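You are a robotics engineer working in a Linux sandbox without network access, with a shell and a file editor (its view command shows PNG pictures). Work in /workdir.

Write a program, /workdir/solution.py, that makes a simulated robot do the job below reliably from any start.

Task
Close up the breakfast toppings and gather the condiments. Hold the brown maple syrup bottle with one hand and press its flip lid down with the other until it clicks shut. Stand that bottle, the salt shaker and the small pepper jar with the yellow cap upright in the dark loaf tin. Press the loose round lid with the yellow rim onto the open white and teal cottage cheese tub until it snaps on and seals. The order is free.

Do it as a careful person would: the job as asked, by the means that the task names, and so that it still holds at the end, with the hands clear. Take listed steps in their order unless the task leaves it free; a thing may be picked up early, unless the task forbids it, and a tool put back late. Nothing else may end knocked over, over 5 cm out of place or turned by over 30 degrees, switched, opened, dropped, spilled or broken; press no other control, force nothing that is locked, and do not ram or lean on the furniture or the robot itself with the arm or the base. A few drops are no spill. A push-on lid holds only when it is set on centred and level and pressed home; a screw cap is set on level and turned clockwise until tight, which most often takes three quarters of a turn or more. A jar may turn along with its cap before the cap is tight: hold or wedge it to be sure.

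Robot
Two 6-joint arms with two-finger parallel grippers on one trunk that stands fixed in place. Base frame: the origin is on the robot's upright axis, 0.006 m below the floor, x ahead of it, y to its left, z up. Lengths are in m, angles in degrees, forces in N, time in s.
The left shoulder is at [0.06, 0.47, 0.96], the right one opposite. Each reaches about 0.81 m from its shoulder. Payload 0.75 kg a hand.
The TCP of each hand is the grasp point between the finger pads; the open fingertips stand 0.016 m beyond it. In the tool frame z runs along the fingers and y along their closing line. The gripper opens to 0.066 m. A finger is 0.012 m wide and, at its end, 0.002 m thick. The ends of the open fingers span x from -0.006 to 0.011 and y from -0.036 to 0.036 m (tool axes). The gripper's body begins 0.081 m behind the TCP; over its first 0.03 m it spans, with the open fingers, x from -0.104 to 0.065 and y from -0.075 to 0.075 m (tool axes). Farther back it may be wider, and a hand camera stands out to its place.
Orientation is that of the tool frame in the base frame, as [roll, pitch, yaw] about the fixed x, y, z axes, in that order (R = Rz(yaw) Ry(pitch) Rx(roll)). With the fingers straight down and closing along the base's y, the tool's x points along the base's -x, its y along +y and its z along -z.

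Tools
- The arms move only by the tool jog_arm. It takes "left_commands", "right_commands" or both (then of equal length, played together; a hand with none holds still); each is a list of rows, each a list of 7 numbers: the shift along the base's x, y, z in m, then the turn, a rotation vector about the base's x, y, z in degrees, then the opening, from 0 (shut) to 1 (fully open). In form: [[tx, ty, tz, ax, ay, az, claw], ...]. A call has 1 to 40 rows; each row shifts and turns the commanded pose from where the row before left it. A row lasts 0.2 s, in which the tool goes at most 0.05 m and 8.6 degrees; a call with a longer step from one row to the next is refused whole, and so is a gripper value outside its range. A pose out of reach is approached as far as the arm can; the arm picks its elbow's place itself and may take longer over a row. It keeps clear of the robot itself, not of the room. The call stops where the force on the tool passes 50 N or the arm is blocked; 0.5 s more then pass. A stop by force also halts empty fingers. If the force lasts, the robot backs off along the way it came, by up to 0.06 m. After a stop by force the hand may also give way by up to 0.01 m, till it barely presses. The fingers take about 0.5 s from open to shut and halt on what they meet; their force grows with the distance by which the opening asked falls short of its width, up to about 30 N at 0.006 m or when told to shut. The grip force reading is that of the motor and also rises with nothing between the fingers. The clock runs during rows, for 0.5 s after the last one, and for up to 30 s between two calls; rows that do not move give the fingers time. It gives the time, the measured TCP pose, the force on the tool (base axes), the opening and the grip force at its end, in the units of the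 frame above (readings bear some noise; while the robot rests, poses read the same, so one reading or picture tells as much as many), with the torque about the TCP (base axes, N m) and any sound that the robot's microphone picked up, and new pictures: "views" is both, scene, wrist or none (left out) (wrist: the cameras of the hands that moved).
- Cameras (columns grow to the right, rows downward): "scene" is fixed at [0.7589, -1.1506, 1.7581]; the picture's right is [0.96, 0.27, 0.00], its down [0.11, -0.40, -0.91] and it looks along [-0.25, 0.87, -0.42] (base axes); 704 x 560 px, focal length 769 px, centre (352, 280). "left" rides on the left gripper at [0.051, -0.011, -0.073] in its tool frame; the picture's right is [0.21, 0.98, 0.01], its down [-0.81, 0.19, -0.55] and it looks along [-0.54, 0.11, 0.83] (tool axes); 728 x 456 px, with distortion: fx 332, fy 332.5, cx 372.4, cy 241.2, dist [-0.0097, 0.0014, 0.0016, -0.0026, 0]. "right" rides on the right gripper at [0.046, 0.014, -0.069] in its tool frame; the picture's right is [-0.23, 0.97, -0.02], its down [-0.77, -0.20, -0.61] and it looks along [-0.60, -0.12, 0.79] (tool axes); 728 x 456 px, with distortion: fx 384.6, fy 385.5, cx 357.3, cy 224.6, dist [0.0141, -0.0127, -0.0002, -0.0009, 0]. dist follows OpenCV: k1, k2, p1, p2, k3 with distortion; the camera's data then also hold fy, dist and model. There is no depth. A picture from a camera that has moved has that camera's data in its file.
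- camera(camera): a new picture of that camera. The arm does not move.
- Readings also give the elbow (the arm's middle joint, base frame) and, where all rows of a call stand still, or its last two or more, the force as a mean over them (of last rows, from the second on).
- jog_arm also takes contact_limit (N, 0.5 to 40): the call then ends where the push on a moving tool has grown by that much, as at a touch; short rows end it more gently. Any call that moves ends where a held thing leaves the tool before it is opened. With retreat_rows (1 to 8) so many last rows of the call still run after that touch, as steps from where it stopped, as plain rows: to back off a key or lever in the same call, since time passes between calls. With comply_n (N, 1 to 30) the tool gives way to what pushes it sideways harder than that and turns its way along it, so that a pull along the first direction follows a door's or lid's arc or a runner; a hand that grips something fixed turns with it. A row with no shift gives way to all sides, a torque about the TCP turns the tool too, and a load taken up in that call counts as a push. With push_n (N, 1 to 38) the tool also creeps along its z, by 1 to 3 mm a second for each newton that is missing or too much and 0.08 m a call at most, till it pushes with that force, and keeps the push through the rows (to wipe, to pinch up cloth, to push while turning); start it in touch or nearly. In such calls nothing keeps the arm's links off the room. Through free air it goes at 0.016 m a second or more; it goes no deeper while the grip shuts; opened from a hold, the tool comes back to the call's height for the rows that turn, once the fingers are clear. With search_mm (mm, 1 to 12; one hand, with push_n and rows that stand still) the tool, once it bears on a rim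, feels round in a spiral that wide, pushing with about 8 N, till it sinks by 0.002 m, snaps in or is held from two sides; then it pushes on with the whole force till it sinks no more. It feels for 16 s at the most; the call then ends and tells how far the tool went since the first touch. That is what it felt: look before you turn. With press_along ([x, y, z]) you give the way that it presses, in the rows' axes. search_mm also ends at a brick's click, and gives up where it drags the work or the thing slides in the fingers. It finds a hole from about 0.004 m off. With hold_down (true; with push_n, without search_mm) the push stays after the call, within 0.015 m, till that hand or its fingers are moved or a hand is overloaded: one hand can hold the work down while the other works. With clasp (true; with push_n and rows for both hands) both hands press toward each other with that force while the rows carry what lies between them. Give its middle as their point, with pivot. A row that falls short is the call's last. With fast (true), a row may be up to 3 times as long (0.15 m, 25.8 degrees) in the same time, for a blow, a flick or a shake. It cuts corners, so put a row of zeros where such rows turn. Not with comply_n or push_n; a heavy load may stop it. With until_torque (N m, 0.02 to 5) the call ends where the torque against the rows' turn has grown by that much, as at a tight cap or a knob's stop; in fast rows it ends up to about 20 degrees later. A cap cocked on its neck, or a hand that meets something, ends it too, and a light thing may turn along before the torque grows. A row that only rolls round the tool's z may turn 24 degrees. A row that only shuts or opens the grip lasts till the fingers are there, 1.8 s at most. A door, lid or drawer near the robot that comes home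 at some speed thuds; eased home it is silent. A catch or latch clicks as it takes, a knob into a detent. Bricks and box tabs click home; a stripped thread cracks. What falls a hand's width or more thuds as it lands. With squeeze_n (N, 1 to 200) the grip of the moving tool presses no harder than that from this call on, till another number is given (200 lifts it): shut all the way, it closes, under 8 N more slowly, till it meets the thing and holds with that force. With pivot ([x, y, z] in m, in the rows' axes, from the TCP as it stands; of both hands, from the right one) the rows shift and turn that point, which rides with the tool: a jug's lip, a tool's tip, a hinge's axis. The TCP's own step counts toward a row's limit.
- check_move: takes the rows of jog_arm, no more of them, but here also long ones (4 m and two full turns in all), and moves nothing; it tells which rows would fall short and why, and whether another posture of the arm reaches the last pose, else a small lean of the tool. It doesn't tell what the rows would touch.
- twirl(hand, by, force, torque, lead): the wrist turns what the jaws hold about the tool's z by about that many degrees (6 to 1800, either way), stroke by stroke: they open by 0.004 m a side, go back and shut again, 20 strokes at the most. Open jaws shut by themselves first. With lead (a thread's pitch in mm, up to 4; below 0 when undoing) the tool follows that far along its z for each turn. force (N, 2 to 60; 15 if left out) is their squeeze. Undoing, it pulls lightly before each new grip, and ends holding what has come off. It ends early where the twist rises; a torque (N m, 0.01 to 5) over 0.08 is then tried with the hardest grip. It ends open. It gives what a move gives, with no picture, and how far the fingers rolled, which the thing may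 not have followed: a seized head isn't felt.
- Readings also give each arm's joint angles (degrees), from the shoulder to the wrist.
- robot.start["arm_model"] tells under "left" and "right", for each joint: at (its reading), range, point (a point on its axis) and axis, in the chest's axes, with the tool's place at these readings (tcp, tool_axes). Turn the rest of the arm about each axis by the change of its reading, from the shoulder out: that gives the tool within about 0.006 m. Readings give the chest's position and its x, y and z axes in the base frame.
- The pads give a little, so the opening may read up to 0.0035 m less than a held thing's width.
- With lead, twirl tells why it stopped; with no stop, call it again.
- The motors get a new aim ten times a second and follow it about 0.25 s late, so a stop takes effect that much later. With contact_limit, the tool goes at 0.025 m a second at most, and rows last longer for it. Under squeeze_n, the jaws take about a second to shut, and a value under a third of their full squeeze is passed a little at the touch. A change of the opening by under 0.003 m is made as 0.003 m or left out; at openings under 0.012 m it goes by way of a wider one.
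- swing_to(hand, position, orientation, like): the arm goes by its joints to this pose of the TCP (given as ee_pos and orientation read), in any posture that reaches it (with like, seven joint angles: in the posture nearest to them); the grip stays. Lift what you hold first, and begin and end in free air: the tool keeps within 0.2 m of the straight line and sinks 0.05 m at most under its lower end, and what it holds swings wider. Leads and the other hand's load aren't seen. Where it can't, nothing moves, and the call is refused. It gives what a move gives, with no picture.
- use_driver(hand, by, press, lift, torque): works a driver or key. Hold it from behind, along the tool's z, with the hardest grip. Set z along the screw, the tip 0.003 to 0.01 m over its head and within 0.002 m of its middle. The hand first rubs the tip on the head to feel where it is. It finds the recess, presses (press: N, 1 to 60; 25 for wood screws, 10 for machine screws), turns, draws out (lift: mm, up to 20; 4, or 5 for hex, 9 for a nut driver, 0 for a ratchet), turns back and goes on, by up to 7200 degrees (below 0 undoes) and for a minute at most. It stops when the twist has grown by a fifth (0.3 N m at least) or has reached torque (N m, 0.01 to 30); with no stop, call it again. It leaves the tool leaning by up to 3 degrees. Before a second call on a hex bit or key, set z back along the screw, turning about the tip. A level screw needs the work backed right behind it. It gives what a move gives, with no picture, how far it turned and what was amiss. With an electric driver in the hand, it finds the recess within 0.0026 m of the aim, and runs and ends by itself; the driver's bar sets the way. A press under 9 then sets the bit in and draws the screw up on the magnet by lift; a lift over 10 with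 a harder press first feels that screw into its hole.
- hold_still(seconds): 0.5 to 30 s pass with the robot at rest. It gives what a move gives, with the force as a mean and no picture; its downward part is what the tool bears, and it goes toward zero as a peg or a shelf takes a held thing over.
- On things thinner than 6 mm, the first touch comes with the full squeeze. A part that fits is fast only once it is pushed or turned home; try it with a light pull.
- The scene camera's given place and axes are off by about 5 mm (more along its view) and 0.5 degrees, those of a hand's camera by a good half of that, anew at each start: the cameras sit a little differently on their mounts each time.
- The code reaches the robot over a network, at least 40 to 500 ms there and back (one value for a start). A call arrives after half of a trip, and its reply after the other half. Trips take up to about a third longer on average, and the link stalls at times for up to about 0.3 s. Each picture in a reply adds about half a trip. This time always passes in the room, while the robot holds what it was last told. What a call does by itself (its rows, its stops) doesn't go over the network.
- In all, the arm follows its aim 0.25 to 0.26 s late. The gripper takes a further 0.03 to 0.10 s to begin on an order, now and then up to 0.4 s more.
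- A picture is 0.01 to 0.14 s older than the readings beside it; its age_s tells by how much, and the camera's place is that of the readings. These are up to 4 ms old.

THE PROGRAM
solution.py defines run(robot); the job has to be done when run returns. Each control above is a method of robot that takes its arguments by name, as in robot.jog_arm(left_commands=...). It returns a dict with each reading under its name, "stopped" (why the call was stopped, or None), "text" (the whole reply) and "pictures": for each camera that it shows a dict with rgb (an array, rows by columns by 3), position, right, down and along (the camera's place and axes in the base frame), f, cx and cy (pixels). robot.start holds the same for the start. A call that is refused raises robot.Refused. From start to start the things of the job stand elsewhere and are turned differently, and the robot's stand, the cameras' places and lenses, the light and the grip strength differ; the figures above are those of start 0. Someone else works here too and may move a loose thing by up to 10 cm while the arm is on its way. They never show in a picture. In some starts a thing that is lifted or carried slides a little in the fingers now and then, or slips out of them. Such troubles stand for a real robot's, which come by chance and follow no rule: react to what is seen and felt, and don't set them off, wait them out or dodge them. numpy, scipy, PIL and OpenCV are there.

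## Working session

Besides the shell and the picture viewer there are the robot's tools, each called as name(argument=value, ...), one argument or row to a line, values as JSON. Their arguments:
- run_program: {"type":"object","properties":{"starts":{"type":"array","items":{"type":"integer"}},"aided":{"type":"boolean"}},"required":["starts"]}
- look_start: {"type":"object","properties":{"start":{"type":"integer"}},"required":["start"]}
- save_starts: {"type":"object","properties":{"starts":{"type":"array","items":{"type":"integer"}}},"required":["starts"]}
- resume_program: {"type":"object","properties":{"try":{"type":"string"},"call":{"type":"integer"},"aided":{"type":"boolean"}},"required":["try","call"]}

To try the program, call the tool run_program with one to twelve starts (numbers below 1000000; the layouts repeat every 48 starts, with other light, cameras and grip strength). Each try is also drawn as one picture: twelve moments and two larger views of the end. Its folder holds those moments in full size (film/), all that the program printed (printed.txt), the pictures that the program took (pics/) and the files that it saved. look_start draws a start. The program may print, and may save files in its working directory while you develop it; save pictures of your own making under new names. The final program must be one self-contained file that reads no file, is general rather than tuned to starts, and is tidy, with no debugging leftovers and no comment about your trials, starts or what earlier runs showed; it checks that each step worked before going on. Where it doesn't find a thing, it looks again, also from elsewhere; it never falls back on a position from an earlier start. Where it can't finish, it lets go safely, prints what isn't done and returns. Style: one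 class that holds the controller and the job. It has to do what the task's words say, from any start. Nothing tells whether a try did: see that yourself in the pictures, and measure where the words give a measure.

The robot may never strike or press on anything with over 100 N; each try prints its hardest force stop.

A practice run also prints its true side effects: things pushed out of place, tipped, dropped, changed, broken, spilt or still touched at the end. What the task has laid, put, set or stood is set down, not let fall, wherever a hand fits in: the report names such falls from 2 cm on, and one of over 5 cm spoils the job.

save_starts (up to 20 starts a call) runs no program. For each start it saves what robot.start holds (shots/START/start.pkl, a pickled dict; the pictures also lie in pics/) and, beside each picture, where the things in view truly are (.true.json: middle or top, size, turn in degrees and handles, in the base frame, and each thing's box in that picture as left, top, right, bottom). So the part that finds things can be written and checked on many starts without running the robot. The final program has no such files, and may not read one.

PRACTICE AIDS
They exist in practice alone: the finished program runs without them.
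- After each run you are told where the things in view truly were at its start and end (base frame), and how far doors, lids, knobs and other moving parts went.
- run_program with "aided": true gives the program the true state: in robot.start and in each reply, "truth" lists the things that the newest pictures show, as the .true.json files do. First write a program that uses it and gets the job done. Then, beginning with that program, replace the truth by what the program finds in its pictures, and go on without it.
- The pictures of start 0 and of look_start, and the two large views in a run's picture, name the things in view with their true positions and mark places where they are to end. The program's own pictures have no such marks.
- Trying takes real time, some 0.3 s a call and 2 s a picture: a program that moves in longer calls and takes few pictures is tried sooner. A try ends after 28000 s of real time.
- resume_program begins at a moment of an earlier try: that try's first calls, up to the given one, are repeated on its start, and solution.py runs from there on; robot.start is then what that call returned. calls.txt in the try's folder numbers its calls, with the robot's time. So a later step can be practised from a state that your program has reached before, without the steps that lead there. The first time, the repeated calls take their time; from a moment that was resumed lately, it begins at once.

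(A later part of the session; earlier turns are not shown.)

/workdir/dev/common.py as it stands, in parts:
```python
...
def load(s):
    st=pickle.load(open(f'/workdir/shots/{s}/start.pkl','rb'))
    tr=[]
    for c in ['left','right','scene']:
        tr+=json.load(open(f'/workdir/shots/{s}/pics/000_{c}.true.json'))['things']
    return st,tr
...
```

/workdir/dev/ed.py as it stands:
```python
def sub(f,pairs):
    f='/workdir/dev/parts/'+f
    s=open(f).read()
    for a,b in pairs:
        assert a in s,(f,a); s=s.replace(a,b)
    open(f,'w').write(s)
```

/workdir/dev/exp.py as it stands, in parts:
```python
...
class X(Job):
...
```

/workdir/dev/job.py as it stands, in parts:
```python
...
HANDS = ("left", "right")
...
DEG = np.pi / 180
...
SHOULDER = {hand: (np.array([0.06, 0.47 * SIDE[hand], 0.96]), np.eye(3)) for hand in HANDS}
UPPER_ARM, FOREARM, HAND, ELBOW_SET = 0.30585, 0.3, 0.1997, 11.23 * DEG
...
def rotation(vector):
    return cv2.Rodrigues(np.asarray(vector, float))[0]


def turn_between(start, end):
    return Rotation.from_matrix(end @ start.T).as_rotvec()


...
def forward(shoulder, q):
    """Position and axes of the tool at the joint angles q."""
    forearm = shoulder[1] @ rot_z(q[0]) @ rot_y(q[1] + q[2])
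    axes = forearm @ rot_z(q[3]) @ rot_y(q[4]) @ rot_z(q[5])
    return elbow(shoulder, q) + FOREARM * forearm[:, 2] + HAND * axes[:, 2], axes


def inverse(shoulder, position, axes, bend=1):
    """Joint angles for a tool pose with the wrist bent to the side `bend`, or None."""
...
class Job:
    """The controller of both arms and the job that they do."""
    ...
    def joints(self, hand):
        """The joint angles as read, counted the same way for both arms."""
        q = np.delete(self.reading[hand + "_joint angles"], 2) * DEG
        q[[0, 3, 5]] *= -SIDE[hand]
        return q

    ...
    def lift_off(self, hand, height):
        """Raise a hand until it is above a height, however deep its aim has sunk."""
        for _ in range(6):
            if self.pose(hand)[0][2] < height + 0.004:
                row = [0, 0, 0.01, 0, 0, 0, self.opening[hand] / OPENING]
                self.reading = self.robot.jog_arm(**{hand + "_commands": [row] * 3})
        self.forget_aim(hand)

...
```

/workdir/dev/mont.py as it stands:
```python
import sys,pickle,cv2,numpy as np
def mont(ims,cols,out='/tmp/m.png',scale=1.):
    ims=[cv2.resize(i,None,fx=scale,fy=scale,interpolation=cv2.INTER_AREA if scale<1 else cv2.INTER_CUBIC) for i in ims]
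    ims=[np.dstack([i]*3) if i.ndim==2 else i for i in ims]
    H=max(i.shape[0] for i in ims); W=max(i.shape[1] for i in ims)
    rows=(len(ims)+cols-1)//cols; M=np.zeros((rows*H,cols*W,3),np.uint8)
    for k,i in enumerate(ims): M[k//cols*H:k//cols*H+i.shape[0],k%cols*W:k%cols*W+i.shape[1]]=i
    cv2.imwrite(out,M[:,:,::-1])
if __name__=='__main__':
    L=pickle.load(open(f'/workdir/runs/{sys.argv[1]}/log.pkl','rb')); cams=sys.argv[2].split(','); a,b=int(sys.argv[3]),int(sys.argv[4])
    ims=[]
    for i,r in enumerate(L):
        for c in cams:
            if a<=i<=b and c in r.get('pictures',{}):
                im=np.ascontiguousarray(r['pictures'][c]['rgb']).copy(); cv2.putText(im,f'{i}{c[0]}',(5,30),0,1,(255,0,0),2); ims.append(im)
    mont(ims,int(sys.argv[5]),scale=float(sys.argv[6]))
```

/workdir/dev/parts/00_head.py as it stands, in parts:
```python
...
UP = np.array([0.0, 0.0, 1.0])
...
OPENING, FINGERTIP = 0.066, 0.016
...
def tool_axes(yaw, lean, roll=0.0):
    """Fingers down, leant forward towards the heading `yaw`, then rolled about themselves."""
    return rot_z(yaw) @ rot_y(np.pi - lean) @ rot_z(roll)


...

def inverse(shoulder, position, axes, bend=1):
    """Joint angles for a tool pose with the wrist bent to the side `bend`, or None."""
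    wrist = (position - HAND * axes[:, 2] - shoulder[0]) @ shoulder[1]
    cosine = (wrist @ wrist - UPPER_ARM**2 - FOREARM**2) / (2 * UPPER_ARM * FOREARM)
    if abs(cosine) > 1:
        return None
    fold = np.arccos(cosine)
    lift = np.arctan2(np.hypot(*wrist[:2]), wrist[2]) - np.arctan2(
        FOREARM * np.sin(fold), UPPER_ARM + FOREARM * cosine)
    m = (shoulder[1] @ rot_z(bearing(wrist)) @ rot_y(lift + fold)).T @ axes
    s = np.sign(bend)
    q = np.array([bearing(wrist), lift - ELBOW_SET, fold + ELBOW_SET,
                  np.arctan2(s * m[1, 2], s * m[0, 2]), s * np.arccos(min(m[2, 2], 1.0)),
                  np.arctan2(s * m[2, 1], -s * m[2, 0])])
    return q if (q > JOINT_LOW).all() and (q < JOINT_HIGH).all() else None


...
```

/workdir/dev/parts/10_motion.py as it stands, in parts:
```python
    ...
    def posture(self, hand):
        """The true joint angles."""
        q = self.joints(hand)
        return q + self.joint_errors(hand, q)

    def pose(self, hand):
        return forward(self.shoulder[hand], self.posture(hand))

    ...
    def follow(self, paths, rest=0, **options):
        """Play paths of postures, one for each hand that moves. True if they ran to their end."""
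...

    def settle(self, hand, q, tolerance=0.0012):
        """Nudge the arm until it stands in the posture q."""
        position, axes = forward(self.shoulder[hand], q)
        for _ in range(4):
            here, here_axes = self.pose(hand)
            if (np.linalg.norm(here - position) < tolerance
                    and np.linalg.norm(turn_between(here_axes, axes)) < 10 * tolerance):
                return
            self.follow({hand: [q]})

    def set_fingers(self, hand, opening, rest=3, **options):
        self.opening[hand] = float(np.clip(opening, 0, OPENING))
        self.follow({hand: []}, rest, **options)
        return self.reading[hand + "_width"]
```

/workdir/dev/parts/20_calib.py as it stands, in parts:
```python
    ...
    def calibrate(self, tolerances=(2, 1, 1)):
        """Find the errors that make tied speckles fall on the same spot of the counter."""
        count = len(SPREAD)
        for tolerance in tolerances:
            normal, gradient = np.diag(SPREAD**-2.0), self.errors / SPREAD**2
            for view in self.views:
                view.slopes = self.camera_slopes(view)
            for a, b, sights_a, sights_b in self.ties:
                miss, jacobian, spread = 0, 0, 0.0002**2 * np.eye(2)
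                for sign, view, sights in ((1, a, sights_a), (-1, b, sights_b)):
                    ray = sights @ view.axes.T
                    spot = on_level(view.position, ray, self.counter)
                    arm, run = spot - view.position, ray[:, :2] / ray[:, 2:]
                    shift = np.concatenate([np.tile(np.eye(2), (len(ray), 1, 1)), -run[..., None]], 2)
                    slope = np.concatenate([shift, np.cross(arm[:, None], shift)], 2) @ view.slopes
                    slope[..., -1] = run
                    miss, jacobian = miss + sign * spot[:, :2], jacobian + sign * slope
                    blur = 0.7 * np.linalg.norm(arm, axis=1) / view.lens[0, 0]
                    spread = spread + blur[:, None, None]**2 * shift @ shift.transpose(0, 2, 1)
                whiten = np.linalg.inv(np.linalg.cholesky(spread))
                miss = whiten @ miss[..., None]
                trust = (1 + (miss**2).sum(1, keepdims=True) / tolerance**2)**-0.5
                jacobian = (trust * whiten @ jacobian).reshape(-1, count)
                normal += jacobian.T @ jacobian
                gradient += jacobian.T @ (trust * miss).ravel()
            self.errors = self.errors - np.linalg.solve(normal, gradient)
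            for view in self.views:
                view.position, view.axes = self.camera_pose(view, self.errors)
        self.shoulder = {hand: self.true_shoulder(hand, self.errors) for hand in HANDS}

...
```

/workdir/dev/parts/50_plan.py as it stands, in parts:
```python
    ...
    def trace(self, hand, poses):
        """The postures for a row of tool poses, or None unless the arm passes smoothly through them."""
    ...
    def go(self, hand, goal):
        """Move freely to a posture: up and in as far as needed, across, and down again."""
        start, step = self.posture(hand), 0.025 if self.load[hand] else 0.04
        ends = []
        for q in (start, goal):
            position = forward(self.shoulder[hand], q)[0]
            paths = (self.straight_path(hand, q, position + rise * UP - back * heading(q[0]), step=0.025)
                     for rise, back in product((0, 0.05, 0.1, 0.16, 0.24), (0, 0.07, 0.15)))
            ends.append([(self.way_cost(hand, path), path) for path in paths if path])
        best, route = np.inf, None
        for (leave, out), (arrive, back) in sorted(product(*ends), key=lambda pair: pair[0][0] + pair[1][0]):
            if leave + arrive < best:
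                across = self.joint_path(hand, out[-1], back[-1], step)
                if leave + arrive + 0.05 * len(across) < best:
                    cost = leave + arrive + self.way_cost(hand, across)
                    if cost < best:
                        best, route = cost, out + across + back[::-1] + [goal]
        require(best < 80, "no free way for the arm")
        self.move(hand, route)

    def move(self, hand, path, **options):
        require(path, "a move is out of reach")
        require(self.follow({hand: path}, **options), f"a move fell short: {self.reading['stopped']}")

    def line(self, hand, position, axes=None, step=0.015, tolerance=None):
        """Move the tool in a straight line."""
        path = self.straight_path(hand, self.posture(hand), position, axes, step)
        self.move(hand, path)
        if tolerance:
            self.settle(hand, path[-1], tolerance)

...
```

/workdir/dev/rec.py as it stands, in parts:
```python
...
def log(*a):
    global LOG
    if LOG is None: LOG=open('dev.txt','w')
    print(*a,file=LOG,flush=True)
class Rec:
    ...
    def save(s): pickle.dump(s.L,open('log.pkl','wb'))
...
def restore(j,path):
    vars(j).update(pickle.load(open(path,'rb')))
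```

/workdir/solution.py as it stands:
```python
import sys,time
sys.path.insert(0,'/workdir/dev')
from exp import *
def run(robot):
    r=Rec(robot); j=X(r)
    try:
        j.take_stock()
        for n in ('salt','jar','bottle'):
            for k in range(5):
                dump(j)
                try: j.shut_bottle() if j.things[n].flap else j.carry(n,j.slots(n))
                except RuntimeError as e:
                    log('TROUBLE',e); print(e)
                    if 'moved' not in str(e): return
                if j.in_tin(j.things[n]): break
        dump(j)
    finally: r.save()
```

```bash
cd /workdir/dev; cat > play.py <<'E'
from job import *
import pickle,sys
np.set_printoptions(precision=2,suppress=True,linewidth=200)
def data(run,h):
    L=pickle.load(open(f'/workdir/runs/{run}/log.pkl','rb')); j=Job(SimpleNamespace(start=L[0])); p,R=forward(SHOULDER[h],j.joints(h)); D=[]
    for n,r in enumerate(L[1:],1):
        kw=r['call'][1]; rows=kw.get(h+'_commands')
        if not rows: continue
        if 'push_n' in kw or r['stopped'] or 'out of reach' in r['text']: break
        A=[]
        for row in rows: p=p+row[:3]; R=rotation(np.array(row[3:6])*DEG)@R; A.append(inverse(SHOULDER[h],p,R))
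        j.reading=r
        if all(a is not None for a in A): D.append((n,np.array(A)/DEG,j.joints(h)/DEG,r[h+'_grasp_force']>10))
    return D
if __name__=='__main__':
  for run,h,a,b in (('020_start12','left',24,44),('020_start36','right',55,75)):
    D=data(run,h)
    for (n0,A0,q0,_),(n,A,q,g) in zip(D,D[1:]):
        if a<=n<=b: print(n,'dAim',A[-1]-A0[-1],'dq',q-q0,'lag',A[-1]-q)
E
python play.py; python - <<'E'
import sys; sys.path.insert(0,'/workdir/dev')
import glob,cv2
from mont import mont
F=sorted(glob.glob('/workdir/runs/020_start3/pics/*_left.png'))[-8:]+sorted(glob.glob('/workdir/runs/020_start3/pics/*_scene.png'))[-1:]
print(F); mont([cv2.imread(f)[...,::-1] for f in F],3,scale=.7)
E
```

```text
24 dAim [-0.01  7.45 -4.87  0.86 -1.8  -2.03] dq [ 0.   7.1 -4.3  0.9 -1.7 -2.2] lag [ 0.05  2.05 -3.69 -0.65  1.27  0.53]
25 dAim [0. 0. 0. 0. 0. 0.] dq [ 0.   0.1  0.   0.  -0.2  0. ] lag [ 0.05  1.95 -3.69 -0.65  1.47  0.53]
26 dAim [ 5.17  3.86 -7.46 -3.33  3.04  4.15] dq [ 4.8  3.3 -6.4 -2.8  2.5  3.3] lag [ 0.42  2.5  -4.76 -1.18  2.01  1.38]
27 dAim [ 0.37  0.56 -1.06 -0.53  0.54  0.85] dq [ 0.4  0.7 -1.4 -1.   0.5  1.1] lag [ 0.39  2.36 -4.42 -0.71  2.05  1.12]
28 dAim [ 3.01  6.24 -5.44  0.33 -2.49  1.58] dq [ 3.3  6.2 -5.2  0.2 -2.5  1.2] lag [ 0.1   2.4  -4.66 -0.57  2.06  1.51]
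29 dAim [-0.29  0.04 -0.24  0.13  0.01  0.38] dq [-0.1  0.8 -1.7  0.   0.6  1.2] lag [-0.1   1.63 -3.2  -0.44  1.47  0.69]
30 dAim [-0.19 -2.46  2.18  0.13 -0.59 -0.82] dq [-0.2 -0.2  2.2  0.3 -0.7 -0.8] lag [-0.09 -0.63 -3.23 -0.61  1.58  0.67]
31 dAim [ 0.01 -0.56 -1.46 -0.17  0.11 -0.02] dq [ 0.  -0.3 -1.7 -0.1  0.2 -0.1] lag [-0.09 -0.9  -2.99 -0.67  1.49  0.76]
32 dAim [ 0.01 -0.26  1.68 -0.07 -0.09  0.08] dq [ 0.  -0.3  0.9 -0.1 -0.2  0.2] lag [-0.08 -0.86 -2.21 -0.64  1.59  0.64]
33 dAim [0. 0. 0. 0. 0. 0.] dq [ 0.  -0.1  0.  -0.1  0.1  0. ] lag [-0.08 -0.76 -2.21 -0.54  1.49  0.64]
34 dAim [ 0.01 -1.83 -2.7  -1.37  2.83  3.09] dq [ 0.  -2.2 -0.5 -1.5  1.9  2.7] lag [-0.07 -0.39 -4.41 -0.4   2.43  1.03]
35 dAim [25.63 -8.89  7.73  1.13 10.73 -7.43] dq [ 25.5 -11.3   7.3   0.9  11.6  -6.8] lag [ 0.06  2.02 -3.98 -0.17  1.56  0.4 ]
36 dAim [ 0.13  0.71  1.15  0.23 -0.87 -0.63] dq [ 0.   1.1 -0.3  0.2 -0.7 -0.5] lag [ 0.19  1.64 -2.53 -0.14  1.38  0.27]
37 dAim [ 0.13 -2.09  0.73  0.03 -0.17 -0.13] dq [ 0.1  0.   0.5  0.2 -0.1  0. ] lag [ 0.22 -0.45 -2.3  -0.3   1.31  0.14]
38 dAim [ 0.03 -0.39  0.23 -0.17 -0.07 -0.13] dq [ 0.   0.   0.  -0.1  0.   0. ] lag [ 0.24 -0.84 -2.07 -0.37  1.24  0.  ]
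39 dAim [ 0.03 -0.39  0.23 -0.07 -0.07 -0.13] dq [ 0.  -0.4  0.8  0.  -0.4 -0.3] lag [ 0.27 -0.83 -2.65 -0.44  1.57  0.17]
40 dAim [0. 0. 0. 0. 0. 0.] dq [ 0.   0.   0.   0.   0.  -0.1] lag [ 0.27 -0.83 -2.65 -0.44  1.57  0.27]
41 dAim [ 0.02  6.03  5.75  2.81 -6.97 -8.  ] dq [ 0.2  3.2  6.3  3.1 -6.9 -8.5] lag [ 0.09  2.   -3.19 -0.72  1.49  0.77]
42 dAim [-0.18  1.13 -1.27 -0.29 -0.07  0.5 ] dq [ 0.1  1.2 -0.6 -0.3 -0.1  0.1] lag [-0.19  1.93 -3.86 -0.71  1.52  1.18]
43 dAim [-0.28 -0.07  0.05  0.01  0.03  0.4 ] dq [-0.2  0.3 -0.4  0.   0.   0.5] lag [-0.28  1.56 -3.4  -0.7   1.55  1.08]
44 dAim [-0.08  0.85  1.88  0.67 -1.25 -1.68] dq [-0.1  0.7  0.7  0.7 -1.  -1.1] lag [-0.26  1.71 -2.22 -0.73  1.3   0.49]
55 dAim [-1.3   0.26  0.19 -1.35 -2.15  0.37] dq [-1.2  0.3  0.1 -1.3 -2.1  0.2] lag [-0.82  0.41 -0.08  0.21 -0.87  0.  ]
56 dAim [-7.01  2.12  4.79 -2.67 -9.44  0.73] dq [-6.9  2.1  4.9 -2.7 -9.3  1.3] lag [-0.93  0.43 -0.19  0.24 -1.01 -0.57]
57 dAim [0. 0. 0. 0. 0. 0.] dq [-0.3  0.1  0.   0.  -0.1 -0.1] lag [-0.63  0.33 -0.19  0.24 -0.91 -0.47]
58 dAim [ 0.19 -3.98 -4.82  1.31  4.16 -5.2 ] dq [ 0.1 -2.4 -4.2  1.1  3.5 -5.2] lag [-0.54 -1.25 -0.81  0.46 -0.25 -0.47]
59 dAim [ 12.9   49.14 -77.37  16.1   -7.06 -57.11] dq [ 12.6  47.4 -75.9  16.1  -7.7 -57.2] lag [-0.24  0.49 -2.28  0.46  0.39 -0.37]
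60 dAim [ 0.3   0.04 -1.47 -0.    0.64  0.09] dq [ 0.1  0.2 -1.8  0.   0.2  0. ] lag [-0.05  0.33 -1.96  0.45  0.82 -0.28]
61 dAim [ 0.2  -1.86  1.05 -0.    0.44  0.09] dq [ 0.2  0.1 -0.2  0.2  0.8  0.1] lag [-0.05 -1.63 -0.71  0.25  0.46 -0.28]
62 dAim [0. 0. 0. 0. 0. 0.] dq [0. 0. 0. 0. 0. 0.] lag [-0.05 -1.63 -0.71  0.25  0.46 -0.28]
63 dAim [  0.    -0.07  18.02  -4.89 -13.79   9.87] dq [  0.1  -1.5  17.9  -4.7 -13.2   9.9] lag [-0.15 -0.2  -0.58  0.06 -0.13 -0.31]
64 dAim [-0.1  -1.97  0.12 -0.19 -0.59 -0.03] dq [ 0.   0.1  0.4 -0.5 -0.6  0.1] lag [-0.24 -2.27 -0.86  0.37 -0.12 -0.44]
65 dAim [-0.1  -0.37 -1.    0.31  0.01 -0.13] dq [ 0.  -0.1 -0.7  0.1 -0.1  0.2] lag [-0.34 -2.55 -1.16  0.57 -0.01 -0.77]
66 dAim [-0.1  -0.27  1.14  0.21  0.11 -0.33] dq [ 0.  -0.4  0.7  0.1 -0.1 -0.5] lag [-0.44 -2.42 -0.71  0.68  0.2  -0.59]
67 dAim [-0.09  2.16  2.03 -1.02 -1.92  2.09] dq [-0.2 -0.1  2.  -0.9 -1.7  2. ] lag [-0.33 -0.16 -0.69  0.56 -0.02 -0.51]
68 dAim [0. 0. 0. 0. 0. 0.] dq [0.  0.  0.  0.  0.3 0. ] lag [-0.33 -0.16 -0.69  0.56 -0.32 -0.51]
69 dAim [ 3.25 -9.1   4.53 -0.34  4.24  1.08] dq [ 3.  -7.2  4.3 -0.2  3.3  0.8] lag [-0.08 -2.05 -0.46  0.42  0.62 -0.23]
70 dAim [   6.01    6.24  -19.34   -5.95   30.59 -119.28] dq [   5.6    4.   -19.1   -4.2   30.9 -119.7] lag [ 0.33  0.18 -0.7  -1.33  0.31  0.19]
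71 dAim [0. 0. 0. 0. 0. 0.] dq [0. 0. 0. 0. 0. 0.] lag [ 0.33  0.18 -0.7  -1.33  0.31  0.19]
72 dAim [-35.5   -2.46   3.21  68.83 -16.31 -96.14] dq [-35.2  -1.7   2.3  67.2 -14.4 -95.7] lag [ 0.03 -0.58  0.2   0.3  -1.61 -0.25]
73 dAim [0. 0. 0. 0. 0. 0.] dq [ 0.   0.1 -0.1  0.1 -0.1  0. ] lag [ 0.03 -0.68  0.3   0.2  -1.51 -0.25]
74 dAim [ 53.49 -24.99  35.33 -54.44   7.54 228.01] dq [ 54.1 -25.7  35.3 -54.7   6.8 227.8] lag [-0.58  0.03  0.33  0.46 -0.77 -0.04]
75 dAim [ 0.01  2.71  0.38 -0.27 -2.72  1.49] dq [ 0.   2.6  0.6 -0.3 -2.8  1.4] lag [-0.58  0.14  0.11  0.49 -0.69  0.05]
['/workdir/runs/020_start3/pics/031_left.png', '/workdir/runs/020_start3/pics/043_left.png', '/workdir/runs/020_start3/pics/052_left.png', '/workdir/runs/020_start3/pics/055_left.png', '/workdir/runs/020_start3/pics/057_left.png', '/workdir/runs/020_start3/pics/059_left.png', '/workdir/runs/020_start3/pics/062_left.png', '/workdir/runs/020_start3/pics/064_left.png', '/workdir/runs/020_start3/pics/062_scene.png']
```

View /tmp/m.png

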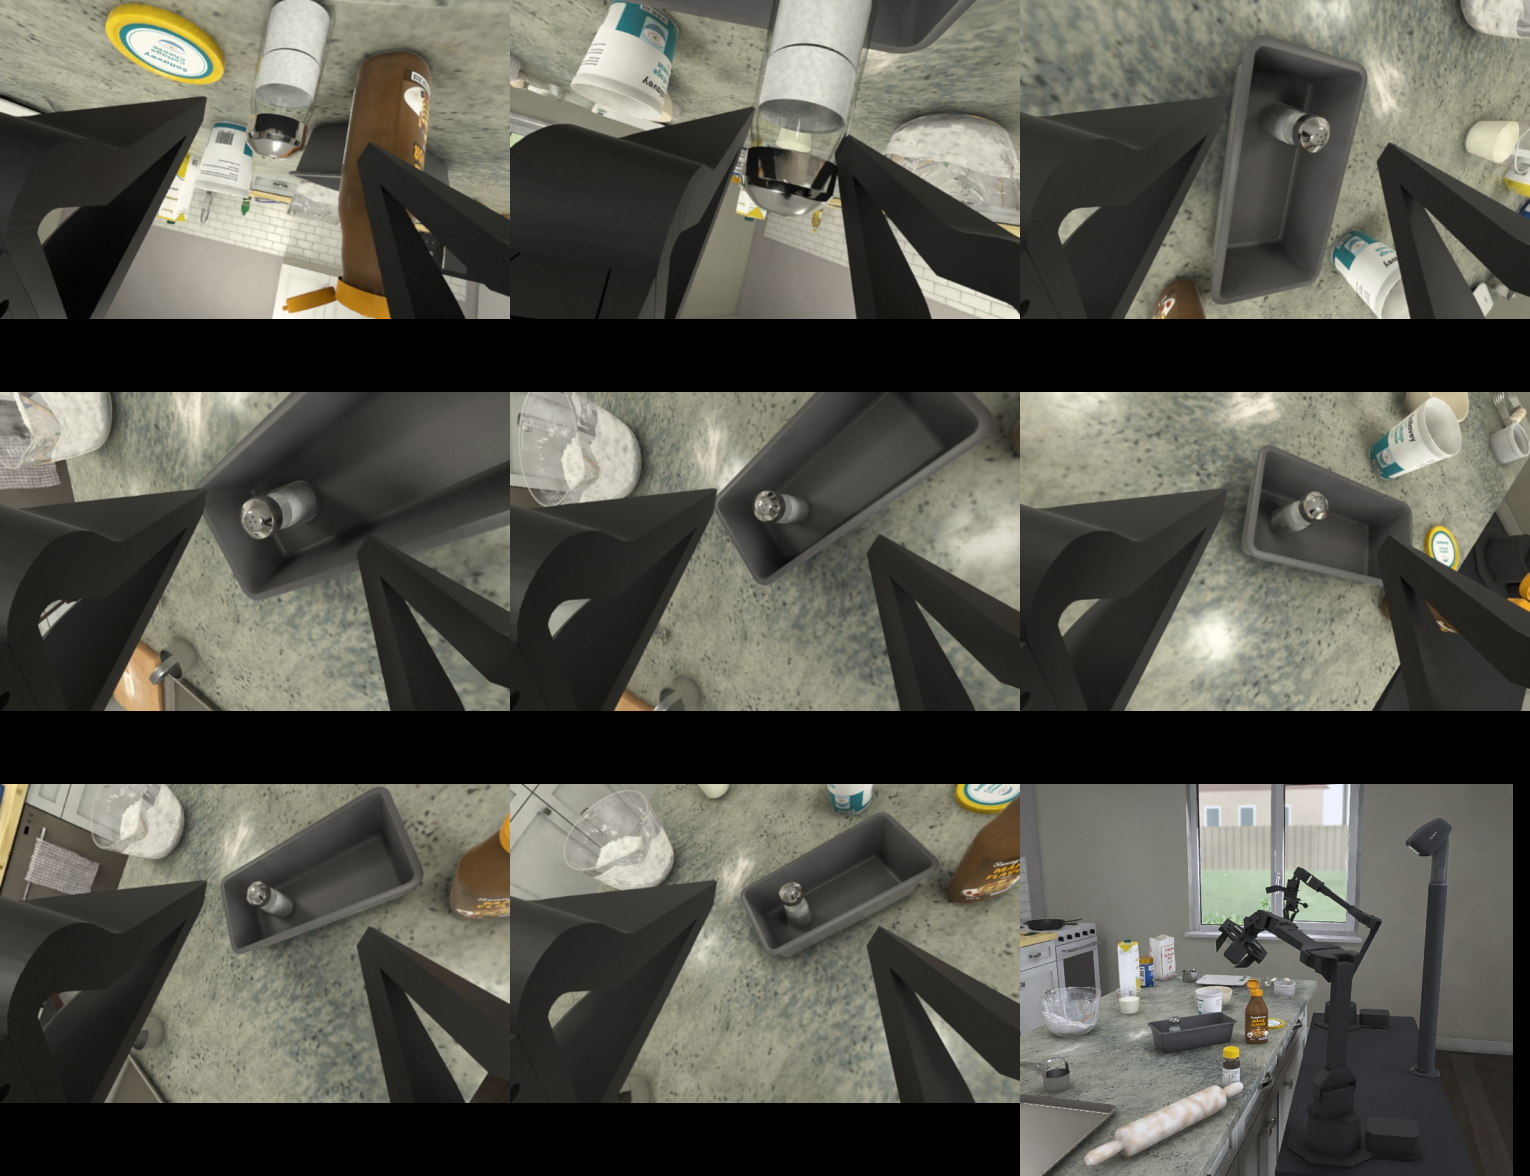

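```bash
cd /workdir/dev; cat > play2.py <<'E'
from job import *
import pickle,sys,glob
np.set_printoptions(precision=2,suppress=True,linewidth=200)
def jac(h,q):
    p,R=forward(SHOULDER[h],q); return np.array([np.r_[a-p,turn_between(R,b)] for a,b in (forward(SHOULDER[h],q+d) for d in 1e-5*np.eye(6))])/1e-5
def data(run,h):
    L=pickle.load(open(f'/workdir/runs/{run}/log.pkl','rb')); j=Job(SimpleNamespace(start=L[0])); p,R=forward(SHOULDER[h],j.joints(h)); D=[]; last=j.joints(h); dr=np.zeros(6); pos=last.copy()
    for n,r in enumerate(L[1:],1):
        kw=r['call'][1]; rows=kw.get(h+'_commands')
        if not rows: continue
        if 'push_n' in kw or r['stopped'] or 'out of reach' in r['text']: break
        for row in rows:
            p=p+row[:3]; R=rotation(np.array(row[3:6])*DEG)@R; a=inverse(SHOULDER[h],p,R)
            if a is not None: pos=np.clip(pos,a-2*DEG,a+2*DEG); dr=(a-pos)/2/DEG
        j.reading=r; q=j.joints(h)
        if a is not None and not np.any(rows[-1][:6]) and r[h+'_grasp_force']<5:
            tau=jac(h,q)@np.r_[r[h+'_contact_force'],r[h+'_moment']]
            D.append((q,dr,tau,(a-q)/DEG))
    return map(np.array,zip(*D))
for run in ('020_start12','020_start36','020_start22','020_start3','019_start0','019_start6'):
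  for h in HANDS:
    q,dr,tau,lag=data(run,h); o=f'{run} {h} {len(q)}'
    for k,g in ((1,(np.sin(q[:,1]+ELBOW_SET)+.6*np.sin(q[:,1]+q[:,2]))-1),(2,np.sin(q[:,1]+q[:,2])-1),(0,0*q[:,0]),(4,0*q[:,0])):
        m=np.abs(dr[:,k])>.97; A=np.c_[dr[:,k],dr[:,k]*g,np.ones(len(q)),g][m]
        if k!=1: A=A[:,::2]
        c=np.linalg.lstsq(A,tau[m,k],rcond=None)[0]; c2=np.linalg.lstsq(A,lag[m,k],rcond=None)[0]
        o+=f' | j{k} tau{c} ±{(A@c-tau[m,k]).std():.2f} lag{c2} ±{(A@c2-lag[m,k]).std():.2f}' if k<3 and k else f' | j{k} {c2[0]:.2f}'
    print(o)
E
python play2.py
```

```text
020_start12 left 27 | j1 tau[-0.34 -1.33  0.91  0.88] ±1.68 lag[ 0.54  1.17 -0.52  2.38] ±1.14 | j2 tau[-4.07  0.73] ±1.64 lag[0.73 1.29] ±2.82 | j0 0.07 | j4 -0.22
020_start12 right 14 | j1 tau[ 1.76  1.6   0.23 -0.01] ±0.87 lag[ 0.71  0.19 -2.   -0.96] ±0.66 | j2 tau[-4.2   0.24] ±1.19 lag[0.18 2.06] ±0.91 | j0 -0.32 | j4 0.52
020_start36 left 34 | j1 tau[ 0.06 -1.    0.04 -0.48] ±1.95 lag[ 0.9   0.61 -1.14 -0.38] ±0.47 | j2 tau[-3.89  0.53] ±2.36 lag[0.35 0.46] ±0.90 | j0 -0.15 | j4 0.46
020_start36 right 40 | j1 tau[ 1.34  1.59 -0.05 -0.13] ±1.36 lag[ 0.76 -0.1  -1.51 -1.53] ±0.57 | j2 tau[-3.4   1.07] ±2.11 lag[-0.17  0.58] ±1.03 | j0 -0.13 | j4 0.58
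020_start22 left 24 | j1 tau[-0.2  -0.25 -0.66 -0.4 ] ±1.25 lag[ 0.86  0.24 -0.8   0.26] ±0.85 | j2 tau[-3.49  0.15] ±1.39 lag[-0.09  1.08] ±1.32 | j0 -0.15 | j4 -0.14
020_start22 right 16 | j1 tau[ 2.35  1.6  -0.34 -1.8 ] ±1.50 lag[ 0.46 -0.52 -1.26 -1.13] ±0.33 | j2 tau[-4.98  0.48] ±1.36 lag[0.35 0.64] ±0.65 | j0 -0.20 | j4 0.60
020_start3 left 22 | j1 tau[0.95 0.82 0.39 0.55] ±1.26 lag[ 1.04  0.63 -1.4  -0.99] ±0.40 | j2 tau[-4.62  0.89] ±1.22 lag[0.09 0.47] ±0.72 | j0 -0.10 | j4 0.42
020_start3 right 14 | j1 tau[3.65 5.41 0.23 1.16] ±1.25 lag[ 0.5  -0.61 -1.43 -1.59] ±0.24 | j2 tau[-5.1   0.28] ±1.47 lag[0.38 0.62] ±0.36 | j0 -0.05 | j4 0.49
019_start0 left 13 | j1 tau[ 0.25 -0.16  1.71  1.72] ±0.55 lag[ 0.5  -0.24 -1.49 -1.16] ±0.43 | j2 tau[-3.56  1.09] ±1.51 lag[0.11 0.64] ±0.83 | j0 -0.18 | j4 0.80
019_start0 right 14 | j1 tau[ 1.9   2.21 -0.52 -1.28] ±0.98 lag[ 0.58 -1.22 -1.79 -2.36] ±0.23 | j2 tau[-4.41  0.01] ±0.63 lag[0.39 0.87] ±0.70 | j0 -0.31 | j4 0.56
019_start6 left 13 | j1 tau[0.53 0.94 1.73 2.77] ±0.68 lag[-0.02 -0.88 -1.2  -0.97] ±0.39 | j2 tau[-3.79  0.72] ±0.79 lag[0.08 0.86] ±0.88 | j0 -0.24 | j4 0.72
019_start6 right 14 | j1 tau[ 0.06 -4.16 -1.85 -6.13] ±0.90 lag[ 0.15 -1.15 -1.43 -1.83] ±0.39 | j2 tau[-3.35 -0.85] ±2.44 lag[0.09 0.9 ] ±0.65 | j0 -0.06 | j4 0.55
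```

```bash
cd /workdir/runs; ls 014_start1; for r in 009 011 013 014 016 017; do echo "== $r"; [ -f ${r}_start1/solution.py ] && sed -n '4,$p' ${r}_start1/solution.py | cut -c1-220; done
```

```text
calls.txt
dev.txt
film
film.png
log.pkl
pics
printed.txt
s5.pkl
solution.py
== 009
def run(robot):
    r=Rec(robot); j=X(r); restore(j,'/workdir/runs/006_start1/s1.pkl')
    try:
        h='right'; c=j.c; D=2*j.R; t=.01; edge=.258; u=np.array([1.,0,0])
        j.jump('left',[.2,.1,1.2],tool_axes(-75*DEG,70*DEG,0),tol=0)
        j.jump('left',[.16,-.07,.95],tool_axes(-70*DEG,50*DEG,0),tol=0)
        j.opening[h]=0
        R=tool_axes(0,0,90*DEG)
        p=c+.01*u
        j.jump(h,p+UP*.07,R,tol=0); j.line(h,p+UP*.022); j.line(h,p+UP*.010,tol=0,step=.005)
        goal=np.array([edge-.025+j.R+.01,c[1],c[2]+.010])
        P=j.straight_path(h,inverse(j.shoulder[h],p+UP*.010,R),goal,R,.01)
        d=j.posture(h)-inverse(j.shoulder[h],p+UP*.010,R)
        j.follow({h:[q+d for q in P]}); log(j.pose(h)[0],goal)
        j.line(h,j.pose(h)[0]+UP*.10,tol=0)
        v=j.snap(h,'left'); j.tl(); c=j.lidpos(v[:1]); j.c=c
        dump(j,'s2')
        al=45*DEG; e=.018
        def pose(th,al,extra=0):
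            psi=np.pi/2-al-th; w=(t+e*np.sin(psi))/np.cos(psi)
            R=tool_axes(0,al,90*DEG); zt=R[:,2]; n=u*np.cos(al)+UP*np.sin(al)
            E=c-UP*t+u*(D/2-D*np.cos(th))+UP*D*np.sin(th)
            return E+zt*(e-FINGERTIP)+n*w/2,R,w
        p,R,w=pose(0,al); j.opening[h]=w+.016
        j.line(h,p-R[:,2]*.05,R,tol=0); j.line(h,p,R,step=.01); j.snap(h,'left')
        j.set_fingers(h,w-.002); j.snap('left'); j.tl()
        for th in (10,20,30,40,45):
            p,R,w=pose(th*DEG,al); j.opening[h]=w-.003 if th<40 else 0
            j.line(h,p,R,step=.03,tol=0); j.snap('left'); j.tl()
        j.line(h,p+UP*.06,tool_axes(0,50*DEG,90*DEG),tol=0); j.snap(h,'left'); j.tl()
        dump(j,'s3')
    finally: r.save()
== 011
def run(robot):
    r=Rec(robot); j=X(r); restore(j,'/workdir/runs/009_start1/s2.pkl')
    try:
        h='right'; c=j.c; D=2*j.R; t=.01; edge=.258; u=np.array([1.,0,0])
        al=45*DEG; e=.018
        def pose(th,al,extra=0):
            psi=np.pi/2-al-th; w=(t+e*np.sin(psi))/np.cos(psi)
            R=tool_axes(0,al,-90*DEG); zt=R[:,2]; n=u*np.cos(al)+UP*np.sin(al)
            E=c-UP*t+u*(D/2-D*np.cos(th))+UP*D*np.sin(th)
            return E+zt*(e-FINGERTIP)+n*w/2,R,w
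        p,R,w=pose(0,al); j.opening[h]=w+.016
        j.jump(h,p-R[:,2]*.05+UP*.03,R,tol=0)
        j.line(h,p-R[:,2]*.05,R,tol=0); j.line(h,p,R,step=.01); j.snap(h,'left')
        j.set_fingers(h,w-.002); j.snap('left'); j.tl()
        for th in (10,20,30,40,45):
            p,R,w=pose(th*DEG,al); j.opening[h]=w-.003 if th<40 else 0
            j.line(h,p,R,step=.03,tol=0); j.snap('left'); j.tl()
        j.line(h,p+UP*.06,tool_axes(0,50*DEG,-90*DEG),tol=0); j.snap(h,'left'); j.tl()
        dump(j,'s3')
    finally: r.save()
== 013
def run(robot):
    r=Rec(robot); j=X(r); restore(j,'/workdir/runs/011_start1/s3.pkl')
    try:
        h='right'; D=2*j.R; t=.01; yaw=0; u=heading(yaw); sh=np.array([.0035,-.004,-.0035])
        top=np.array([.484,-.208,1.002])+sh
        al=70*DEG; e=.018
        def pose(th,slack=0):
            psi=np.pi/2-al-th; w=(t+e*np.sin(psi))/np.cos(psi)+slack
            R=tool_axes(yaw,al,-90*DEG); zt=R[:,2]; n=u*np.cos(al)+UP*np.sin(al)
            E=top-UP*.003+u*(D/2+.004-D*np.cos(th))+UP*D*np.sin(th)
            return E+zt*(e-FINGERTIP)+n*w/2,R,w
        def rel():
            j.snap(h); p,R=j.pose(h); l=r.truth['tublid']; tb=r.truth['dairy tub']
            tip=p+R[:,2]*FINGERTIP-R[:,1]*np.sign(R[2,1])*j.reading[h+'_width']/2
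            log('   in hand',(np.array(l['centre'])+sh-p)@R,'lid-tub',np.array(l['centre'])-[*tb['centre'][:2],1.002],l['tilt'],'tub',tb['centre'],'tip',tip-top)
        p,R,w=pose(30*DEG)
        j.line(h,j.pose(h)[0]+UP*.1,tol=0)
        j.jump(h,p+UP*.05,R,tol=0); j.line(h,p-UP*.005-u*.003,R,step=.01); rel()
        for th,sl in ((24,.002),(16,.004),(9,.008)):
            p,R,w=pose(th*DEG,sl); j.opening[h]=w
            j.line(h,p,R,step=.01,tol=0); rel()
        dump(j,'s4')
        for a,du in ((60,.010),(50,.007),(40,.004),(30,0),(30,-.005),(30,-.01),(30,-.02)):
            w=j.opening[h]=min(.02+(70-a)*.001,.06); R=tool_axes(yaw,a*DEG,-90*DEG); n=u*np.cos(a*DEG)+UP*np.sin(a*DEG)
            tip=top+u*(-.0465+du)+UP*.005
            j.line(h,tip-R[:,2]*FINGERTIP+n*w/2,R,step=.01,tol=0); rel()
        dump(j,'s5')
    finally: r.save()
== 014
def run(robot):
    r=Rec(robot); j=X(r); restore(j,'/workdir/runs/013_start1/s4.pkl')
    try:
        h='right'; D=2*j.R; t=.01; yaw=0; u=heading(yaw); sh=np.array([.0035,-.004,-.0035])
        top=np.array([.484,-.208,1.002])+sh
        def rel():
            j.snap(h); p,R=j.pose(h); l=r.truth['tublid']; tb=r.truth['dairy tub']
            tip=p+R[:,2]*FINGERTIP-R[:,1]*np.sign(R[2,1])*j.reading[h+'_width']/2
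            log('   in hand',(np.array(l['centre'])+sh-p)@R,'lid-tub',np.array(l['centre'])-[*tb['centre'][:2],1.002],l['tilt'],'tub',tb['centre'],'tip',tip-top)
        for a,du in ((62,.008),(55,.002),(50,-.004),(46,-.01),(42,-.016),(38,-.022)):
            w=j.opening[h]=min(.02+(70-a)*.001,.06); R=tool_axes(yaw,a*DEG,-90*DEG); n=u*np.cos(a*DEG)+UP*np.sin(a*DEG)
            tip=top+u*(-.0465+du)+UP*.005
            j.line(h,tip-R[:,2]*FINGERTIP+n*w/2,R,step=.01,tol=0); rel()
        j.line(h,j.pose(h)[0]+UP*.05,tol=0)
        c=np.array(r.truth['tublid']['centre'])+sh+UP*.005
        j.opening[h]=0; R=tool_axes(0,0,-90*DEG)
        j.jump(h,c+UP*.06,R,tol=0); j.line(h,c+UP*.02); rel()
        dump(j,'s5')
        for F in (3,10,20,30):
            j.follow({h:[]},6,push_n=F); rel()
    finally: r.save()
== 016
def run(robot):
    r=Rec(robot); j=X(r); restore(j,'/workdir/runs/014_start1/s5.pkl')
    try:
        h='right'; D=2*j.R; t=.01; yaw=0; u=heading(yaw); sh=np.array([.0035,-.004,-.0035])
        top=np.array([.483,-.209,1.002])+sh
        def rel():
            j.snap(h); p,R=j.pose(h); l=r.truth['tublid']; tb=r.truth['dairy tub']
            tip=p+R[:,2]*FINGERTIP
            log('   lid-tub',np.array(l['centre'])-[*tb['centre'][:2],1.002],l['tilt'],'tub',tb['centre'],tb['tilt'],'tip',tip-top)
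        R=tool_axes(0,0,-90*DEG)
        p=j.pose(h)[0]; j.line(h,p-UP*.004,tol=0); rel()
        for d in range(4):
            j.line(h,j.pose(h)[0]-u*.002,tol=0,step=.004); rel()
        c=np.array(r.truth['tublid']['centre'])+sh+UP*.005
        j.line(h,c+UP*.04,tol=0); j.line(h,c+UP*.02); rel()
        dump(j,'s6')
        for F in (3,10,20,30,38):
            j.follow({h:[]},6,push_n=F); rel()
        j.line(h,c+UP*.05,tol=0); rel()
    finally: r.save()
== 017
def run(robot):
    r=Rec(robot); j=X(r); restore(j,'/workdir/runs/014_start1/s5.pkl')
    try:
        h='right'; D=2*j.R; t=.01; yaw=0; u=heading(yaw); sh=np.array([.0035,-.004,-.0035])
        top=np.array([.483,-.209,1.002])+sh
        def rel():
            j.snap(h); p,R=j.pose(h); l=r.truth['tublid']; tb=r.truth['dairy tub']
            tip=p+R[:,2]*FINGERTIP
            log('   lid-tub',np.array(l['centre'])-[*tb['centre'][:2],1.002],l['tilt'],'tub',tb['centre'],tb['tilt'],'tip',tip-top)
        R=tool_axes(0,0,-90*DEG)
        j.follow({h:[]},4,push_n=2); rel()
        for d in range(5):
            j.reading=r.jog_arm(right_commands=[[-.001,0,0,0,0,0,0]]*3,push_n=2); rel()
        j.forget_aim(h)
        c=np.array(r.truth['tublid']['centre'])+sh+UP*.005
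        j.line(h,c+UP*.04,tol=0); j.line(h,c+UP*.02); rel()
        dump(j,'s6')
        for F in (3,10,20,30):
            j.follow({h:[]},6,push_n=F); rel()
        j.line(h,c+UP*.05,tol=0); rel()
    finally: r.save()
```

```bash
cd /workdir/dev; python - <<'E'
from ed import sub
f='parts/10_motion.py'; s=open(f).read()
a=s.index('    def settle('); b=s.index('    def set_fingers')
s=s[:a]+'''    def settle(self, hand, goal, tolerance=0.0012):
        """Nudge the tool to its pose in a posture, sparing the big joints, which stick the most."""
        position, axes = forward(self.shoulder[hand], goal)
        weights = np.repeat([1, 0.04], 3)
        for _ in range(3):
            q, (here, here_axes) = self.posture(hand), self.pose(hand)
            miss = weights * np.r_[position - here, turn_between(here_axes, axes)]
            if np.linalg.norm(miss) < tolerance:
                return
            slopes = weights[:, None] * jacobian(self.shoulder[hand], q)
            for used in ([0, 3, 4, 5], [0, 2, 3, 4, 5], [0, 1, 2, 3, 4, 5]):
                change = np.linalg.lstsq(slopes[:, used], miss, rcond=0.02)[0]
                if np.linalg.norm(miss - slopes[:, used] @ change) < 0.7 * tolerance:
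                    break
            q[used] += change
            self.move(hand, [q], rest=2)

'''+s[b:]
open(f,'w').write(s)
sub('00_head.py',[("def inverse(",'''def jacobian(shoulder, q):
    """The shift and turn of the tool for a turn of each joint."""
    position, axes = forward(shoulder, q)
    moved = (forward(shoulder, q + step) for step in 1e-5 * np.eye(6))
    return np.array([np.r_[there - position, turn_between(axes, turned)] for there, turned in moved]).T / 1e-5


def inverse(''')])
s=open('parts/20_calib.py').read().replace('jacobian','effects'); open('parts/20_calib.py','w').write(s)
sub('50_plan.py',[("        self.move(hand, path)\n        if tol","        self.move(hand, path, rest=2 if tolerance else 0)\n        if tol"),("self.move(hand, route)","self.move(hand, route, rest=1)")])
E
python build.py; grep -h -B2 -A1 "/press " ../runs/020_start36/dev.txt ../runs/020_start22/dev.txt | cut -c1-200 | grep -v take_pic
cat > ../solution.py <<'E'
import sys,time
sys.path.insert(0,'/workdir/dev')
from exp import *
def run(robot):
    r=Rec(robot); j=X(r); restore(j,'/workdir/runs/020_start12/s21.pkl')
    try:
        h='left'; j.opening[h]=0
        for p,yaw,lean in (((.55,.35),30,45),((.6,.3),-20,30)):
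            R=tool_axes(yaw*DEG,lean*DEG); p=np.r_[p,j.counter]-FINGERTIP*R[:,2]
            j.go(h,j.trace(h,[(p+.03*UP,R)])[0]); j.line(h,p+.01*UP,R,tolerance=.001); j.line(h,p,R,step=.004)
            for k in range(8):
                q=j.posture(h); J=jacobian(j.shoulder[h],q); F=np.array(j.reading.get('left_mean force',j.reading['left_contact_force'])); M=np.array(j.reading['left_moment'])
                log('lag',((j.aim[h]-j.joints(h))/DEG).round(1),'tau',(J.T@np.r_[F,M]).round(2),'tauF',(J.T@np.r_[F,np.cross(FINGERTIP*R[:,2],F)]).round(2))
                if F[2]>33: break
                c=np.array([1.3,.4,.22,.73,1.55,5.5])*DEG; f=-5*UP
                j.follow({h:[q+c*(J.T@np.r_[f,np.cross(FINGERTIP*R[:,2],f)])]},3)
            j.lift_off(h,p[2]+.02)
    finally: r.save()
E
sed -n 18,26p ../runs/020_start12/calls.txt | cut -c1-150
```

```text
      TRUE maple flavor bottle flip lid [0.14, -0.056, 1.021] by [ 1.  1. -4.] tilt None yaw None 9.6
  #145 367.7 _run_code/shut_bottle/press r15 [0.123, -0.0661, 1.0385] F[-5.2, -2.0, 14.1] w0.0 26.0  
      TRUE maple flavor bottle flip lid [0.141, -0.054, 1.018] by [ 1.  1. -3.] tilt None yaw None 3.3
--
      TRUE maple flavor bottle [0.126, -0.062, 0.924] by [-5. -1.  0.] tilt 5 yaw -135.0 
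  #147 370.0 _run_code/shut_bottle/line r3 [0.1269, -0.0691, 1.0424] F[3.0, 4.9, 7.8] w0.0 25.4  
  #148 373.7 _run_code/shut_bottle/press r15 [0.1247, -0.0663, 1.0387] F[2.4, 2.9, 25.0] w0.0 25.5  ['heard: click']
      TRUE maple flavor bottle flip lid [0.129, -0.054, 1.016] by [-2.  2. -3.] tilt None yaw None -0.0
--
      TRUE maple flavor bottle flip lid [0.239, 0.137, 0.966] by [ 1. -1. -3.] tilt None yaw None 5.3
  #100 235.3 _run_code/shut_bottle/press l15 [0.2377, 0.1312, 0.9881] F[0.0, -1.7, 15.7] w0.0 26.5  ['heard: click']
      TRUE maple flavor bottle flip lid [0.24, 0.136, 0.965] by [ 1. -1. -1.] tilt None yaw None 0.3
18 48.5 s jog_arm
19 49.6 s jog_arm
20 52.6 s jog_arm
21 53.7 s jog_arm
22 87.6 s jog_arm
23 96.7 s jog_arm
24 98.1 s jog_arm
25 99.2 s jog_arm
26 101.6 s jog_arm
```

resume_program(
  try="020_start12",
  call=21,
  aided=true,
)

```text
start 12: the program ran to its end; ended at 104 s after 25 calls; force stops 0; side effects: none; picture: runs/021_start12/film.png
truly, at the start (base frame, m): maple flavor bottle middle [0.275, -0.017, 0.884], turned -113.0 degrees; maple flavor bottle flip lid middle [0.306, -0.03, 0.973], turned to 141.5 degrees (shut 0.0, open 150.0); loaf tin top [0.501, -0.001, 0.809], turned 97.0 degrees; spice jar middle [0.367, 0.167, 0.853], turned 16.0 degrees; salt shaker middle [0.276, -0.144, 0.846], turned 26.0 degrees; dairy tub middle [0.46, -0.202, 0.857], turned 152.0 degrees; lid middle [0.367, 0.167, 0.895], turned 16.0 degrees; lid middle [0.355, -0.245, 0.81], turned -47.0 degrees; loaf tin middle [0.501, -0.001, 0.838], turned 97.0 degrees; cereal bowl middle [0.583, -0.37, 0.836], turned -93.0 degrees; flour ramekin middle [0.301, -0.532, 0.827], turned -38.0 degrees
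truly, at the end (base frame, m): maple flavor bottle middle [0.275, -0.017, 0.884], turned -113.0 degrees; maple flavor bottle flip lid middle [0.306, -0.03, 0.973], turned to 141.5 degrees (shut 0.0, open 150.0); loaf tin top [0.501, -0.001, 0.809], turned 97.0 degrees; spice jar middle [0.367, 0.167, 0.853], turned 16.0 degrees; salt shaker middle [0.276, -0.144, 0.846], turned 26.0 degrees; dairy tub middle [0.46, -0.202, 0.857], turned 152.0 degrees; biscuit ring middle [0.622, 0.387, 0.841], turned 0.0 degrees; lid middle [0.367, 0.167, 0.895], turned 16.0 degrees; fork middle [0.806, 0.39, 0.816], turned -146.0 degrees; loaf tin middle [0.501, -0.001, 0.838], turned 97.0 degrees; island left drawer middle [0.458, 0.582, 0.673], slid to 0.0 (shut 0.0, open 0.378); island middle drawer middle [0.461, 0.027, 0.673], slid to 0.0 (shut 0.0, open 0.378); baking tray middle [0.602, 0.69, 0.814], turned -91.0 degrees; rolling pin middle [0.307, 0.637, 0.832], turned -109.0 degrees
truly, parts that move: maple flavor bottle flip lid turns from 0 (shut) to 150 (open) degrees: 141.5 at the start, 141.5 to 141.5 on the way, 141.5 at the end; island left drawer slides from 0 (shut) to 378 (open) mm: 0 at the start, 0 to 0 on the way, 0 at the end; island middle drawer slides from 0 (shut) to 378 (open) mm: 0 at the start, 0 to 0 on the way, 0 at the end
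```

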